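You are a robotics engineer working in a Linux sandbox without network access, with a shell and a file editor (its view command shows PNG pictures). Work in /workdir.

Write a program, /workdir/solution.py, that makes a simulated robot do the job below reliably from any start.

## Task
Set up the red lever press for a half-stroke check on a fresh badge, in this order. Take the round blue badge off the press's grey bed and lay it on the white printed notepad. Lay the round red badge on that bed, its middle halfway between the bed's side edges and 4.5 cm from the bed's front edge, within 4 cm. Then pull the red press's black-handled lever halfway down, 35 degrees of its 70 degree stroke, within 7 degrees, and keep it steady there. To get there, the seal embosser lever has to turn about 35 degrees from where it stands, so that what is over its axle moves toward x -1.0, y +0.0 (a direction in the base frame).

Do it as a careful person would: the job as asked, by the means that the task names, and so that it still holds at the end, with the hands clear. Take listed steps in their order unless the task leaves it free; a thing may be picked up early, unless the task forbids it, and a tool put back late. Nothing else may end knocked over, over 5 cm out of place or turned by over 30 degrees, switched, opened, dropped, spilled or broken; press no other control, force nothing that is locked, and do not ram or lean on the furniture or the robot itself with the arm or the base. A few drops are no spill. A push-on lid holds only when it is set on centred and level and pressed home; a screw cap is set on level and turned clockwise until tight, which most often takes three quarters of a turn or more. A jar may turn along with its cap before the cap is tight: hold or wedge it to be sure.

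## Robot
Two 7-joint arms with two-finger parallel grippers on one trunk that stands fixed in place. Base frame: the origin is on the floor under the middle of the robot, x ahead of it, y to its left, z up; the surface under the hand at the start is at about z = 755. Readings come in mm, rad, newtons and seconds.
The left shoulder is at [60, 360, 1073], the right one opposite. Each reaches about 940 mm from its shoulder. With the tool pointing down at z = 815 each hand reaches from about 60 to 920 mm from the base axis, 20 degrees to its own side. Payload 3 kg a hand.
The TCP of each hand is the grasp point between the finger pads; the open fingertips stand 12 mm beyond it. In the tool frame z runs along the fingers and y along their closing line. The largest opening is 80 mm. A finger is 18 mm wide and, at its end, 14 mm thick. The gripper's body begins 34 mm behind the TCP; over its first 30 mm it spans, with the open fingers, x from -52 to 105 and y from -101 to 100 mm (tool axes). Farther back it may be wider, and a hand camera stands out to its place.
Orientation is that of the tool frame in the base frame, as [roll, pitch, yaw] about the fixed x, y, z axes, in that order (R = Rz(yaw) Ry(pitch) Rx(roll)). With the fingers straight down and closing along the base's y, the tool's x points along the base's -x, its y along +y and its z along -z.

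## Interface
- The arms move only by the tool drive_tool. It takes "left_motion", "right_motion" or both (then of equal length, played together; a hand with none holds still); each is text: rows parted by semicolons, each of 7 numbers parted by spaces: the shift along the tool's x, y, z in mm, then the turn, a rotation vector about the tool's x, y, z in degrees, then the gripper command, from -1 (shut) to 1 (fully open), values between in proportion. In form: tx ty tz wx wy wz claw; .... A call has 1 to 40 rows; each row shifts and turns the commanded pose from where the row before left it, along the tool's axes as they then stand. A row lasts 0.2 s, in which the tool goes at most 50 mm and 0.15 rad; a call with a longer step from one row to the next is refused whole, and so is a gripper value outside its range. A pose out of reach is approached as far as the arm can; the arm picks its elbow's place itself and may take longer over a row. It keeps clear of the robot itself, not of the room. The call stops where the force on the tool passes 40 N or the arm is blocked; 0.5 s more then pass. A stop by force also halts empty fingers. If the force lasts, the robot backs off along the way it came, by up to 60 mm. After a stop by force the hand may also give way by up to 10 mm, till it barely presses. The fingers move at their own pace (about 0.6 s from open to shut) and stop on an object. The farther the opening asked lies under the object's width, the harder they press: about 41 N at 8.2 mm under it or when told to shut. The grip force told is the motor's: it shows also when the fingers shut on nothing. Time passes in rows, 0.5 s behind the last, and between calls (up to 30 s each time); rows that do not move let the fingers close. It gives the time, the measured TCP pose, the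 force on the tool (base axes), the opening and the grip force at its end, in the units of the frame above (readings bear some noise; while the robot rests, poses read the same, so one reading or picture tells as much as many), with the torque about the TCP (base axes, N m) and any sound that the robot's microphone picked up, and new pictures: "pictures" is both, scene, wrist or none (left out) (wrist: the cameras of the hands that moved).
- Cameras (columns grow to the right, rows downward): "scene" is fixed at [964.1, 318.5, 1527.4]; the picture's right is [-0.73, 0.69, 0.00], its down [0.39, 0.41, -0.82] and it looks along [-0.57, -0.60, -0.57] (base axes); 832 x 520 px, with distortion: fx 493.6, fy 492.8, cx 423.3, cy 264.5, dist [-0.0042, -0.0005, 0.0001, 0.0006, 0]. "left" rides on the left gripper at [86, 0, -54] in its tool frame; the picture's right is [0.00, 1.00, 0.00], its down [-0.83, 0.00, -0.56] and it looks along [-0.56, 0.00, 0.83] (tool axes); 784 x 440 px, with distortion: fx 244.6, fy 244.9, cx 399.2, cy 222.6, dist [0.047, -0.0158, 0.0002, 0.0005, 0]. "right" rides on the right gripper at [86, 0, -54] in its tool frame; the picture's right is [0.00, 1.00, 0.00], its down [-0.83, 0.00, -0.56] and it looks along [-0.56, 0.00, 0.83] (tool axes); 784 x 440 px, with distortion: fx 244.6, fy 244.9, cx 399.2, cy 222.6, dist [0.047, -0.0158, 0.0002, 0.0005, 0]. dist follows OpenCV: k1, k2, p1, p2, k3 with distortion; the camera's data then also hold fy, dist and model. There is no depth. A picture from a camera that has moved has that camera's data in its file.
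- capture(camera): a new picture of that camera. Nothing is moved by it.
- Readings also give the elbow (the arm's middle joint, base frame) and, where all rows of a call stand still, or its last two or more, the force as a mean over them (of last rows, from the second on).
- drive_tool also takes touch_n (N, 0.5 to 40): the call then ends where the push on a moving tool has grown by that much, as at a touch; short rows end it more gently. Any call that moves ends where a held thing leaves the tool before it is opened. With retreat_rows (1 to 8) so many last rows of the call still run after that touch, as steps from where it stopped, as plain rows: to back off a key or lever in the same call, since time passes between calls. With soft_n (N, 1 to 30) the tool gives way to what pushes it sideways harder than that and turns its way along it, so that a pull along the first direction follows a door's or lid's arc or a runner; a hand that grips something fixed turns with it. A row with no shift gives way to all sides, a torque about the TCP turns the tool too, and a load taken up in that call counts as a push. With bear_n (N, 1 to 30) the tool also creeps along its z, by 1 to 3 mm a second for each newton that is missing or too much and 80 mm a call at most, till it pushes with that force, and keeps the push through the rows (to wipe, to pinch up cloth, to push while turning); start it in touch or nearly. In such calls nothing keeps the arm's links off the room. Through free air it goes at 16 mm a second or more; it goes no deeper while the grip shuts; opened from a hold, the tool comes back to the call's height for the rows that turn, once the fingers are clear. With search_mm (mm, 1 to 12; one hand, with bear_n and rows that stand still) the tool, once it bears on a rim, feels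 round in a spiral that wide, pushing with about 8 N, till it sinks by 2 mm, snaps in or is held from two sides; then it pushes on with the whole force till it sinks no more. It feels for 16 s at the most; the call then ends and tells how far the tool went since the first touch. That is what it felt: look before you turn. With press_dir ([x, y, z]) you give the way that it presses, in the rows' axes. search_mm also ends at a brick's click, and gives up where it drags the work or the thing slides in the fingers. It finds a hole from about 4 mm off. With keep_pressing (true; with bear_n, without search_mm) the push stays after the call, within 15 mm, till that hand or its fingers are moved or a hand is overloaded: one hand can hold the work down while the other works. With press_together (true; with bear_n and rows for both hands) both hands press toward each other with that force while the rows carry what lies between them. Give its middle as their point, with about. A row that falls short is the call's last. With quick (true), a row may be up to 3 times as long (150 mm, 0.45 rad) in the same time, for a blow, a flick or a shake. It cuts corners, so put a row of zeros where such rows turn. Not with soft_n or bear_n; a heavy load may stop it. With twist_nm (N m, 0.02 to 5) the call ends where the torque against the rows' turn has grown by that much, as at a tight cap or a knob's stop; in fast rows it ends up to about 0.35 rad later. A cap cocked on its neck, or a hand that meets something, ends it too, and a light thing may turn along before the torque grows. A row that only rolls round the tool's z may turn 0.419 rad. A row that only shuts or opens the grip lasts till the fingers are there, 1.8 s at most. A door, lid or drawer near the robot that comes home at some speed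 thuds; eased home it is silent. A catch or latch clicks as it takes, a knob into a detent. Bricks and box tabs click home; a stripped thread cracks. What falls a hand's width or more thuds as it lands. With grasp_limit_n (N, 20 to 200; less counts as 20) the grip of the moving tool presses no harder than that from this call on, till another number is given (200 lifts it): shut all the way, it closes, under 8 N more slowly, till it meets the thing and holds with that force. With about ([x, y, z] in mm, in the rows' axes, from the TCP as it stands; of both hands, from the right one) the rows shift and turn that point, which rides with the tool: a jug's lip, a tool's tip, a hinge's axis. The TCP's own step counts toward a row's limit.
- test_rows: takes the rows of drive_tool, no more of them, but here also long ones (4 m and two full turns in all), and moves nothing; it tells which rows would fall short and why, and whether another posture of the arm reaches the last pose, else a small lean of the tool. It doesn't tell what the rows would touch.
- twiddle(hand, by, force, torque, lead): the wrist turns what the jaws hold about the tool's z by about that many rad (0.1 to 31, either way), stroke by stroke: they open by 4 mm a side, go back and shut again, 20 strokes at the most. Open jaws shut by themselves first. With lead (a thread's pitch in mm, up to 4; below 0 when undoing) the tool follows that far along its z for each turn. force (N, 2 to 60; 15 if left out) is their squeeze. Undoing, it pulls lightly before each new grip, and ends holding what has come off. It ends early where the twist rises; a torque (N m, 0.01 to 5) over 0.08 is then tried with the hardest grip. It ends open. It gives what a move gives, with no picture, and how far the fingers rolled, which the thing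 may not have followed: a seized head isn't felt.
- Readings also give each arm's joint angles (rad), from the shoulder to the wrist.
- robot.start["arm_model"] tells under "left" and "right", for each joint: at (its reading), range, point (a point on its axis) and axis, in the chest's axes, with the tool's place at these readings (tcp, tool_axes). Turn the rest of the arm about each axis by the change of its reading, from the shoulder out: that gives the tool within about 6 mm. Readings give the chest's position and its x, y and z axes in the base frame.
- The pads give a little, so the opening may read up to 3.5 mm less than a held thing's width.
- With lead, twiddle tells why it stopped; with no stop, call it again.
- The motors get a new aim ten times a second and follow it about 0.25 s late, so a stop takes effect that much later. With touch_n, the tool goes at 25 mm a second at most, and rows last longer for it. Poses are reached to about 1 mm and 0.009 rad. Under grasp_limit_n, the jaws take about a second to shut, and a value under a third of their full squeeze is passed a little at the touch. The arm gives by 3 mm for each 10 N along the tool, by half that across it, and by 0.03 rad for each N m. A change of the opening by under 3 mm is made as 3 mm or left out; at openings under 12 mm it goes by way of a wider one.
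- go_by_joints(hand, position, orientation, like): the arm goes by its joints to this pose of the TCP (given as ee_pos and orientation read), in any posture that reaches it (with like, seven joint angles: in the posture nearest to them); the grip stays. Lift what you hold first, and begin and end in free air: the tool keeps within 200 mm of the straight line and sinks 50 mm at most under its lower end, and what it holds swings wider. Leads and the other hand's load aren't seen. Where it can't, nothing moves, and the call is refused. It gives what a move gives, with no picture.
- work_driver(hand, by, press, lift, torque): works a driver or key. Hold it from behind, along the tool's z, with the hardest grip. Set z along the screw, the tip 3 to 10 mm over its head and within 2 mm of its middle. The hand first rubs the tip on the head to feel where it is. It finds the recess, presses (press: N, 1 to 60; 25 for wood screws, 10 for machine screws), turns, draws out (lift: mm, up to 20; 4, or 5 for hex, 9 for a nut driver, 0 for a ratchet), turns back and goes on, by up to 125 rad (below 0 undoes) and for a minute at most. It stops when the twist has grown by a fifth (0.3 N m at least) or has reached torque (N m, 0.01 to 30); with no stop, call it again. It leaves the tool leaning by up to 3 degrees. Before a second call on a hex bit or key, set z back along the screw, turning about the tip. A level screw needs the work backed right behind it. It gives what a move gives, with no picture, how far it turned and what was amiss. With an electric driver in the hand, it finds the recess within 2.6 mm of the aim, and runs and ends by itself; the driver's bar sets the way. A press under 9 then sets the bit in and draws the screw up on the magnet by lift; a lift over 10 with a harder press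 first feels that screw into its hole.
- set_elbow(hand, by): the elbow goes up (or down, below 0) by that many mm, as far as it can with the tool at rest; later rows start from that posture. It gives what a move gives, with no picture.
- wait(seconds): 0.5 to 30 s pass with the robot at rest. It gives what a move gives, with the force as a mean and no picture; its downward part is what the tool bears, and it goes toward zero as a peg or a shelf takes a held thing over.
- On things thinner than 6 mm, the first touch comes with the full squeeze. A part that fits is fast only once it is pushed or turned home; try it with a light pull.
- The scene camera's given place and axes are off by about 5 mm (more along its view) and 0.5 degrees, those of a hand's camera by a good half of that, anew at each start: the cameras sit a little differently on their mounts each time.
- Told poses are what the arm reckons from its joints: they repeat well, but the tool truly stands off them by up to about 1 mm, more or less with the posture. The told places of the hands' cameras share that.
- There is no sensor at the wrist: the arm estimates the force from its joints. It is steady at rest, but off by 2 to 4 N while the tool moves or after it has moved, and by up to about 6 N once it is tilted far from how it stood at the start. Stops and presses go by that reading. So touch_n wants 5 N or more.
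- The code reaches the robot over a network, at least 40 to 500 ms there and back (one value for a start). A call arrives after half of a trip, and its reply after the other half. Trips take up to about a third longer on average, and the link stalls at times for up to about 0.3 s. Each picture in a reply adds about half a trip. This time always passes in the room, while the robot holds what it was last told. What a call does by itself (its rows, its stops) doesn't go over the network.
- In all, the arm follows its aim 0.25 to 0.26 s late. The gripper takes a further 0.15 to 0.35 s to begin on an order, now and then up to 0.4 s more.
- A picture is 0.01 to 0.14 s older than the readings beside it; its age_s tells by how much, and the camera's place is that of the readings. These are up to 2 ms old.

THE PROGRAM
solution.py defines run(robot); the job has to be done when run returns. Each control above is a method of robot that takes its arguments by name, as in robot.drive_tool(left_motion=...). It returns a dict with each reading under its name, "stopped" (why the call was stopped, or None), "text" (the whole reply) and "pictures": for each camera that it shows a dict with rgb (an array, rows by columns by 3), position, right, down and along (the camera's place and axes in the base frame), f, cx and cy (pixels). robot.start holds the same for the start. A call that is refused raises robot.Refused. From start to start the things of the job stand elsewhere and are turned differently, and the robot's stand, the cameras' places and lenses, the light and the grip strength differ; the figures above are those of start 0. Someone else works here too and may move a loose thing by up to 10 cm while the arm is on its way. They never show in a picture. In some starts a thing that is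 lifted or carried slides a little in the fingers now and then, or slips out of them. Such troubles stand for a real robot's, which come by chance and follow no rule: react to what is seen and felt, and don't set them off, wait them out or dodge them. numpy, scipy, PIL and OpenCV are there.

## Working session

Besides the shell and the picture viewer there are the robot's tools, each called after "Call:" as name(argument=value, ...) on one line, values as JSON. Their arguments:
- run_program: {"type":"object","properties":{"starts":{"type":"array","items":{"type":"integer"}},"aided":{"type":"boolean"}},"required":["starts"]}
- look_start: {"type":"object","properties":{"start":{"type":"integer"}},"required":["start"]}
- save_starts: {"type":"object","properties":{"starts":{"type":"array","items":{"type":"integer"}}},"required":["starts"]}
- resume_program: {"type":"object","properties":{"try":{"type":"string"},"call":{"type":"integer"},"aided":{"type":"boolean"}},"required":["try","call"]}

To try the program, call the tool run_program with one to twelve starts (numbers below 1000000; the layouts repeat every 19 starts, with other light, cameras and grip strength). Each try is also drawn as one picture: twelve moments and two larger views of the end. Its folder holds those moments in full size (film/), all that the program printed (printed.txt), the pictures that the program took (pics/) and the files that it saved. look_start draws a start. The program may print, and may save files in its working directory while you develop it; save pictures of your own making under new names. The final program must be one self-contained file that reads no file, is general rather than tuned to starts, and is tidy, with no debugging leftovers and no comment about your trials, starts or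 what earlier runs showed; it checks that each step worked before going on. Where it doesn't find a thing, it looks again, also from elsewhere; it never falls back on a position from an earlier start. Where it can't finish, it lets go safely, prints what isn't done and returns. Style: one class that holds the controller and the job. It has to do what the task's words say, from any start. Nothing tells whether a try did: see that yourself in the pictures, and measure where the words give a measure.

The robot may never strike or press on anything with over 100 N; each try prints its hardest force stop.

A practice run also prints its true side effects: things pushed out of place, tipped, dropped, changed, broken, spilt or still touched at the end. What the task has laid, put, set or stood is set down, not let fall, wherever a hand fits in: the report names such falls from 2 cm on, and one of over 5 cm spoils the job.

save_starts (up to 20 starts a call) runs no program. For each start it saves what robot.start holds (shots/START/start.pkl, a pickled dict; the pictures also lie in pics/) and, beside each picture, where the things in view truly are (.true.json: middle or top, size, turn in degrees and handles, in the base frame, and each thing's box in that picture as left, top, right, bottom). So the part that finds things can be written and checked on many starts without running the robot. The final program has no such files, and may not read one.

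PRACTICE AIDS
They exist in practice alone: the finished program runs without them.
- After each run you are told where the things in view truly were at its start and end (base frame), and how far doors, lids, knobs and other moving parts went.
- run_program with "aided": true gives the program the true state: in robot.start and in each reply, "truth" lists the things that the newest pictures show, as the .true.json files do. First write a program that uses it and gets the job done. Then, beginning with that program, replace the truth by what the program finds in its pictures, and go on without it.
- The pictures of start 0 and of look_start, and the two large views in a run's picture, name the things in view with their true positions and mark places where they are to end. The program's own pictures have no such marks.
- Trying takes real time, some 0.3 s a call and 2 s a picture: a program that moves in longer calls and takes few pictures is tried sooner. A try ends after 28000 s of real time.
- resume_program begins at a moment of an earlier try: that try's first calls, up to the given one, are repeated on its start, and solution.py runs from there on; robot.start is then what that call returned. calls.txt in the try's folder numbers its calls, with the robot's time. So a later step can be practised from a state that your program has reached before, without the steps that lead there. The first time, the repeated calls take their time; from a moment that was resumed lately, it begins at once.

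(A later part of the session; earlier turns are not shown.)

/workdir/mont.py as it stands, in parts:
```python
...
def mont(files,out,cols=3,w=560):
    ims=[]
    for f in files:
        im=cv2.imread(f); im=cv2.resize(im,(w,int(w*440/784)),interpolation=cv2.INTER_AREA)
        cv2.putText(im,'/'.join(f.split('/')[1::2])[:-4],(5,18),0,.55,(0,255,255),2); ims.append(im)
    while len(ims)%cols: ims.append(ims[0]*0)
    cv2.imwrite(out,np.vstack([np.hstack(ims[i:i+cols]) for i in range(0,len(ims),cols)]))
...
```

```bash
cd /workdir && md5sum solution.py runs/053_start877666/solution.py runs/052_start487806/solution.py && python3 - <<'EOF'
import glob
code={'drive_tool':'d','capture':'c','test_rows':'T','go_by_joints':'J','wait':'w'}
for d in sorted(glob.glob('runs/05[23]_*'))+['runs/051_start410280','runs/051_start115842','runs/050_start550453','runs/050_start142090','runs/050_start238280']:
    s=''.join(code[l.split()[-1]] for l in open(d+'/calls.txt') if l.strip())
    print(d[5:].ljust(17),len(s),s[17:-15])
EOF
cat mont.py | head -20; ls runs/052_start532381/pics | grep png | tr '\n' ' '
```

```text
5e8f6035b88ad05a892168f82f24488c  solution.py
5e8f6035b88ad05a892168f82f24488c  runs/053_start877666/solution.py
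5e8f6035b88ad05a892168f82f24488c  runs/052_start487806/solution.py
052_start141115   89 ccddJdcdcdddddTdcdddddcddcdccdcdccdcdJTdcdcdddddTddddddcd
052_start148318   87 ccddcdcdddddTdcdddddcddcdccdcdccdcdJTdcdcdddddTddddddcd
052_start312045   119 ccddJdcdcdcdcdcdddddddcdcdcdddddddcdcdcdddddTdcdddddcddcdccdcdccdcdJTdcdcdddddTddddddcd
052_start382990   96 ccddJdcdcdddddTdcdddddcddcdccdcdccdcdJTdcdcdcTdcdcdddddTddddddcd
052_start432294   117 ccddJdcdcdcdcdcdddddddcdcdcdddddddcdcdcdddddTdcdddddcddcdccdcdccdcTdcdcdddddTddddddcd
052_start487806   87 ccddJdcdcdddddTdcdddddcddcdccdcdccdcTdcdcdddddTddddddcd
052_start532381   119 ccddJdcdcdcdcdcdddddddcdcdcdddddddcdcdcdddddTdcdddddcddcdccdcdccdcdJTdcdcdddddTddddddcd
052_start60292    87 ccddJdcdcdddddTdcdddddcddcdccdcdccdcTdcdcdddddTddddddcd
052_start837599   129 ccddJdcdcdcdcdcdddddddcdcdcdddddddcdcdcdddddTdcdddddcddcdccdcdccdcdJTTTTTTTTTTTdcdcdddddTddddddcd
053_start145134   89 ccddJdcdcdddddTdcdddddcddcdccdcdccdcdJTdcdcdddddTddddddcd
053_start381077   87 ccddJdcdcdddddTdcdddddcddcdccdcdccdcTdcdcdddddTddddddcd
053_start503662   87 ccddJdcdcdddddTdcdddddcddcdccdcdccdcTdcdcdddddTddddddcd
053_start622869   89 ccddJdcdcdddddTdcdddddcddcdccdcdccdcdJTdcdcdddddTddddddcd
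053_start657770   115 ccddJdcdcdddddTdcdddddcddcdccdcdccdcdJTdcdcdddddTdddcdcdJTdcdcdcTdcdcdddddTddddddcd
053_start704403   122 ccddJdcdcdcdcdcdddddddcdcdcdddddddcdcdcdddddTdcdddddcddcdccdcdccdcdJTTTTdcdcdddddTddddddcd
053_start783613   117 ccddJdcdcdcdcdcdddddddcdcdcdddddddcdcdcdddddTdcdddddcddcdccdcdccdcTdcdcdddddTddddddcd
053_start83405    89 ccddJdcdcdddddTdcdddddcddcdccdcdccdcdJTdcdcdddddTddddddcd
053_start877666   87 ccddJdcdcdddddTdcdddddcddcdccdcdccdcTdcdcdddddTddddddcd
053_start927578   89 ccddJdcdcdddddTdcdddddcddcdccdcdccdcdJTdcdcdddddTddddddcd
051_start410280   104 ccddJdcdcdddddTdcdddddcddcdccdcdccdcTdcdcdddddTdddcdcTdcdcdddddTddddddcd
051_start115842   117 ccddJdcdcdcdcdcdddddddcdcdcdddddddcdcdcdddddTdcdddddcddcdccdcdccdcTdcdcdddddTddddddcd
050_start550453   105 ccddcdcdcdcdcdddddddcdcdcdddddTdcdddddcddcdccdcdccdcdJTdcdcdddddTddddddcd
050_start142090   96 ccddJdcdcdddddTdcdddddcddcdccdcdccdcdJTdcdcdcTdcdcdddddTddddddcd
050_start238280   96 ccddJdcdcdddddTdcdddddcddcdccdcdccdcdJTdcdcdcTdcdcdddddTddddddcd
import sys,cv2,numpy as np,glob,os
def mont(files,out,cols=3,w=560):
    ims=[]
    for f in files:
        im=cv2.imread(f); im=cv2.resize(im,(w,int(w*440/784)),interpolation=cv2.INTER_AREA)
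        cv2.putText(im,'/'.join(f.split('/')[1::2])[:-4],(5,18),0,.55,(0,255,255),2); ims.append(im)
    while len(ims)%cols: ims.append(ims[0]*0)
    cv2.imwrite(out,np.vstack([np.hstack(ims[i:i+cols]) for i in range(0,len(ims),cols)]))
if __name__=='__main__':
    mont(sys.argv[1:],'v/m.png')
000_left.png 000_right.png 000_scene.png 002_left.png 005_right.png 006_right.png 008_right.png 011_right.png 012_right.png 016_right.png 017_right.png 019_right.png 021_right.png 022_right.png 029_right.png 031_right.png 034_right.png 036_right.png 038_right.png 049_right.png 052_right.png 054_right.png 064_right.png 067_right.png 069_right.png 079_right.png 087_right.png 090_left.png 093_left.png 094_left.png 096_left.png 098_left.png 099_left.png 102_left.png 108_left.png 110_left.png 126_left.png 131_right.png 143_right.png 146_right.png 
```

View /workdir/runs/053_start704403/film.png

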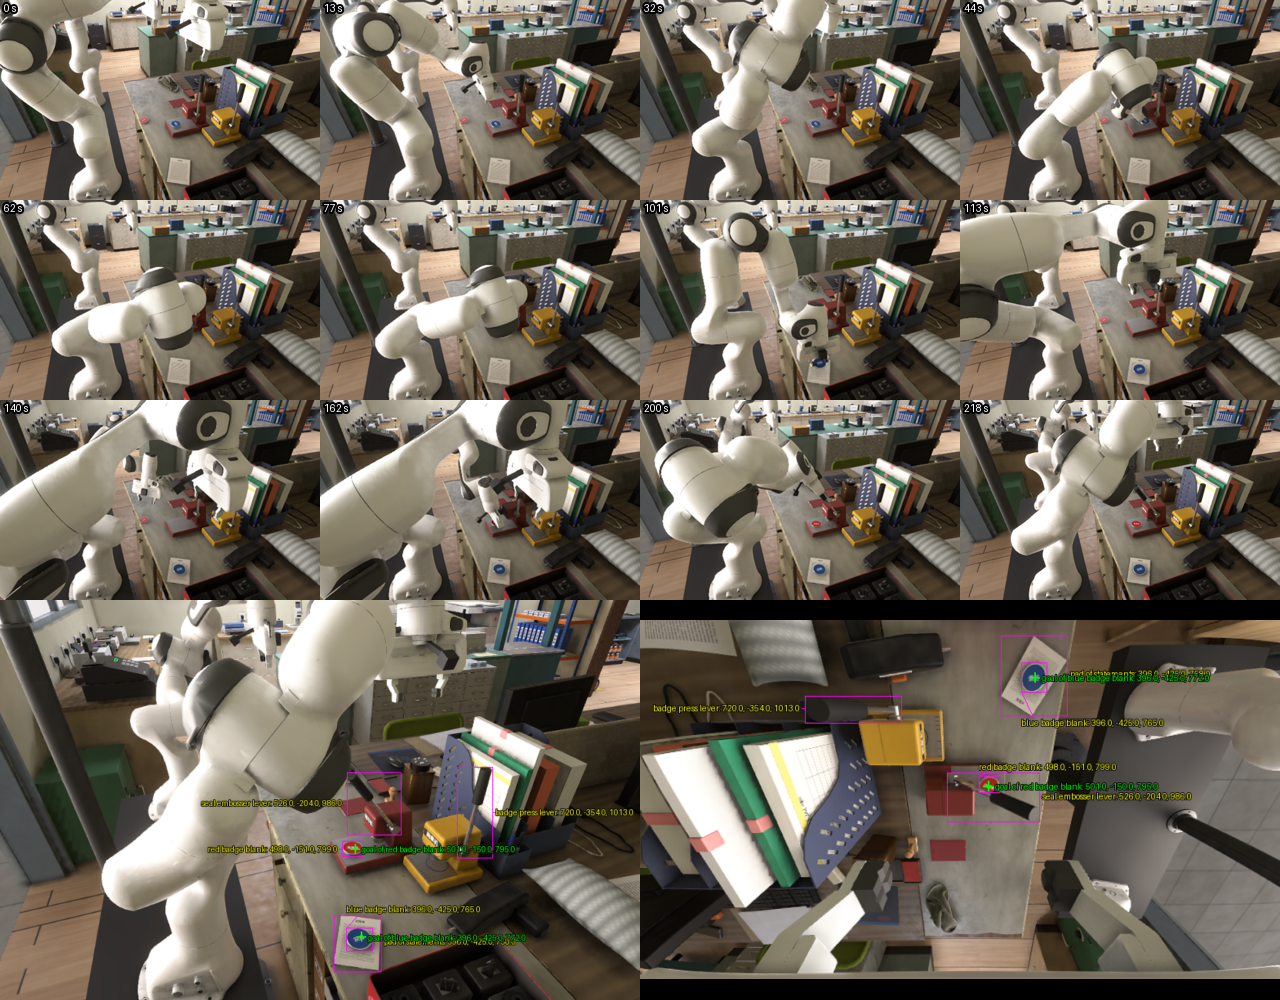

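```bash
cd /workdir && for d in runs/050_start142090 runs/050_start238280; do echo $d; grep -E "spot_badge.*red|plan\(left|close_on\(left" $d/log.txt | cut -c1-150; done; ls runs/053_start657770/pics | grep "left.png" | tr '\n' ' '; echo; ls runs/052_start382990/pics | grep "left.png" | tr '\n' ' '; python3 - <<'EOF'
import glob,mont
a=sorted(glob.glob('runs/053_start657770/pics/*_left.png')); b=sorted(glob.glob('runs/052_start382990/pics/*_left.png'))
mont.mont([a[8],a[9],a[11],a[13],a[-2],a[-1],b[8],b[9],b[10]],'v/m.png',cols=3,w=520)
EOF
```

```text
runs/050_start142090
  spot_badge({..},red,[520.0, -120.0, 755.0],480.00) -> True [466.9, 25.8, 755.0] cpu 0.3
  spot_badge({..},red,[466.9, 25.8, 755.0],120.00) -> True [466.1, 26.7, 755.0] cpu 0.0
  spot_badge({..},red,[520.0, -120.0, 755.0],480.00) -> True [466.1, 26.8, 755.0] cpu 0.3
  spot_badge({..},red,[466.1, 26.8, 755.0],120.00) -> True [466.1, 26.6, 755.0] cpu 0.0
  plan(left) -> [463, 27, 0] [463, 27, 0] [543, -26, 0] [543, -151, 0] [543, -151, 0]  cpu 0.3
  spot_badge({..},red,[466.1, 26.6, 755.0],130.00) -> True [465.9, 27.2, 755.0] cpu 0.1
  spot_badge({..},red,[466.1, 26.6, 755.0],130.00) -> True [447.1, 75.8, 755.0] cpu 0.1
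  spot_badge({..},red,[466.1, 26.6, 755.0],130.00) -> True [435.7, 104.8, 755.0] cpu 0.1
  plan(left) -> [433, 105, 0] [433, 105, 0] [543, -26, 0] [543, -151, 0] [543, -151, 0]  cpu 0.3
  spot_badge({..},red,[435.7, 104.8, 755.0],130.00) -> True [435.4, 104.8, 755.0] cpu 0.1
  spot_badge({..},red,[435.7, 104.8, 755.0],130.00) -> True [436.0, 105.3, 755.0] cpu 0.1
  close_on(left,[432.9, 105.3, 768.9, 0.0, 15.0]) -> True  cpu 0.0
  plan(left) -> [433, 105, 0] [433, 105, 0] [543, -26, 0] [543, -151, 0] [543, -151, 0]  cpu 0.0
  spot_badge({..},red,[546.4, -151.0, 795.0],130.00) -> True [546.6, -151.6, 795.0] cpu 0.1
runs/050_start238280
  spot_badge({..},red,[520.0, -120.0, 755.0],480.00) -> True [388.7, 43.2, 755.0] cpu 0.3
  spot_badge({..},red,[388.7, 43.2, 755.0],120.00) -> True [389.2, 42.9, 755.0] cpu 0.0
  spot_badge({..},red,[520.0, -120.0, 755.0],480.00) -> True [389.2, 42.5, 755.0] cpu 0.3
  spot_badge({..},red,[389.2, 42.5, 755.0],120.00) -> True [389.5, 42.8, 755.0] cpu 0.0
  plan(left) -> [386, 43, 0] [386, 43, 0] [545, -76, 0] [545, -201, 0] [545, -201, 0]  cpu 0.3
  spot_badge({..},red,[389.5, 42.8, 755.0],130.00) -> True [391.8, 43.5, 755.0] cpu 0.1
  spot_badge({..},red,[389.5, 42.8, 755.0],130.00) -> True [418.5, 6.4, 755.0] cpu 0.1
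  spot_badge({..},red,[389.5, 42.8, 755.0],130.00) -> True [423.8, -3.2, 755.0] cpu 0.0
  plan(left) -> [421, -3, 0] [421, -3, 0] [545, -76, 0] [545, -201, 0] [545, -201, 0]  cpu 0.3
  spot_badge({..},red,[423.8, -3.2, 755.0],130.00) -> True [424.7, -3.5, 755.0] cpu 0.1
  spot_badge({..},red,[423.8, -3.2, 755.0],130.00) -> True [425.1, -3.6, 755.0] cpu 0.1
  close_on(left,[421.9, -3.6, 768.9, 0.0, 15.0]) -> True  cpu 0.0
  plan(left) -> [422, -4, 0] [422, -3, 0] [545, -76, 0] [545, -201, 0] [545, -201, 0]  cpu 0.0
  spot_badge({..},red,[548.6, -201.1, 795.0],130.00) -> True [548.1, -201.4, 795.0] cpu 0.1
000_left.png 002_left.png 053_left.png 056_left.png 057_left.png 059_left.png 061_left.png 062_left.png 065_left.png 071_left.png 074_left.png 086_left.png 089_left.png 095_left.png 097_left.png 100_left.png 103_left.png 105_left.png 121_left.png 
000_left.png 002_left.png 054_left.png 057_left.png 058_left.png 060_left.png 062_left.png 063_left.png 066_left.png 072_left.png 075_left.png 077_left.png 080_left.png 083_left.png 099_left.png 
```

View /workdir/v/m.png

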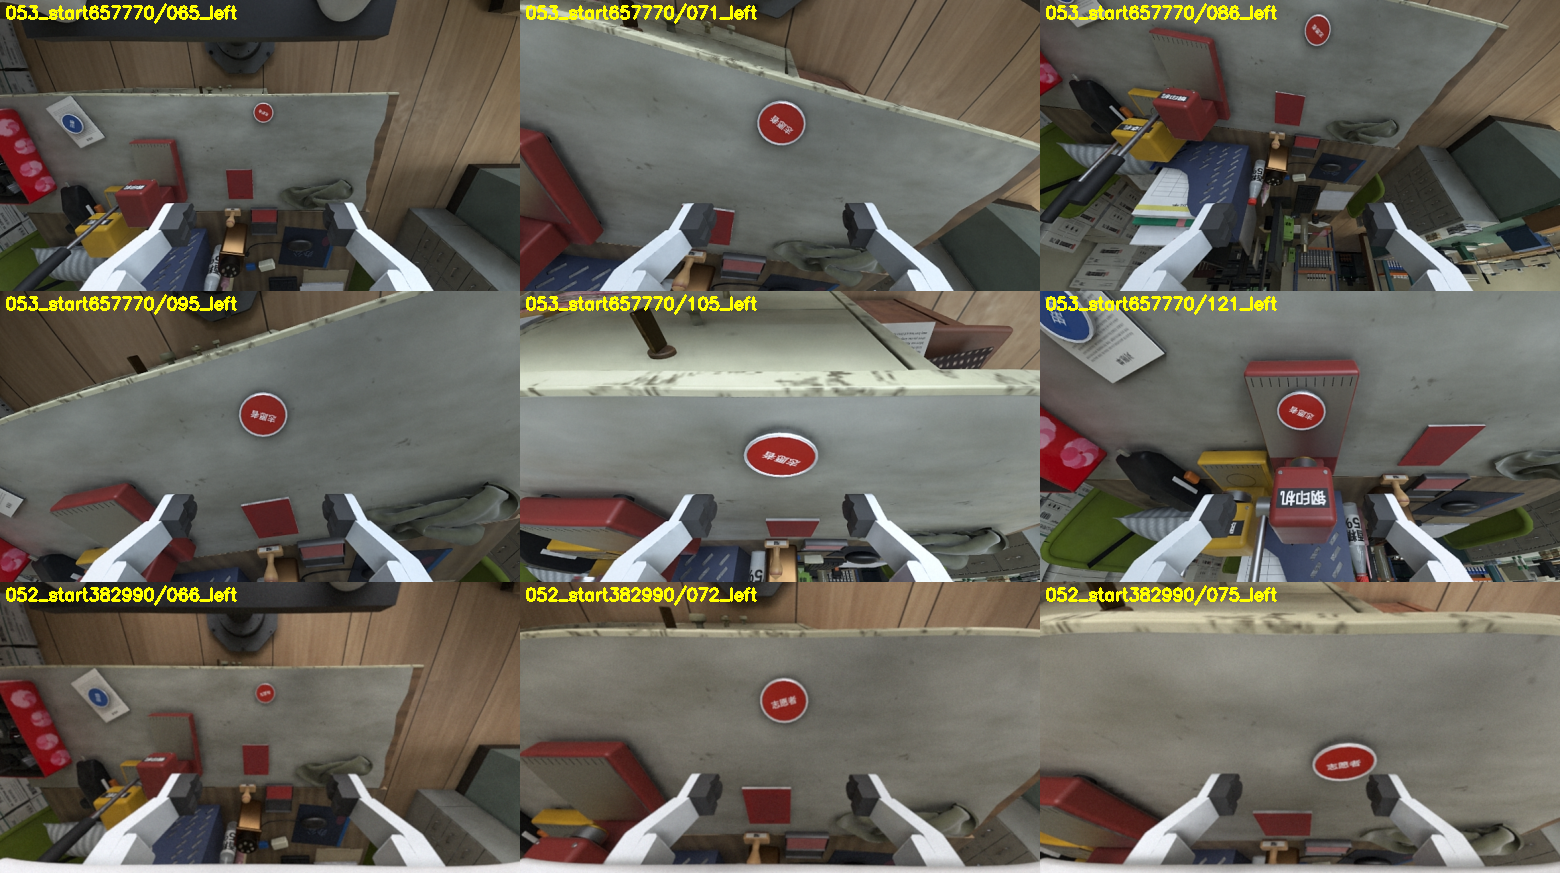

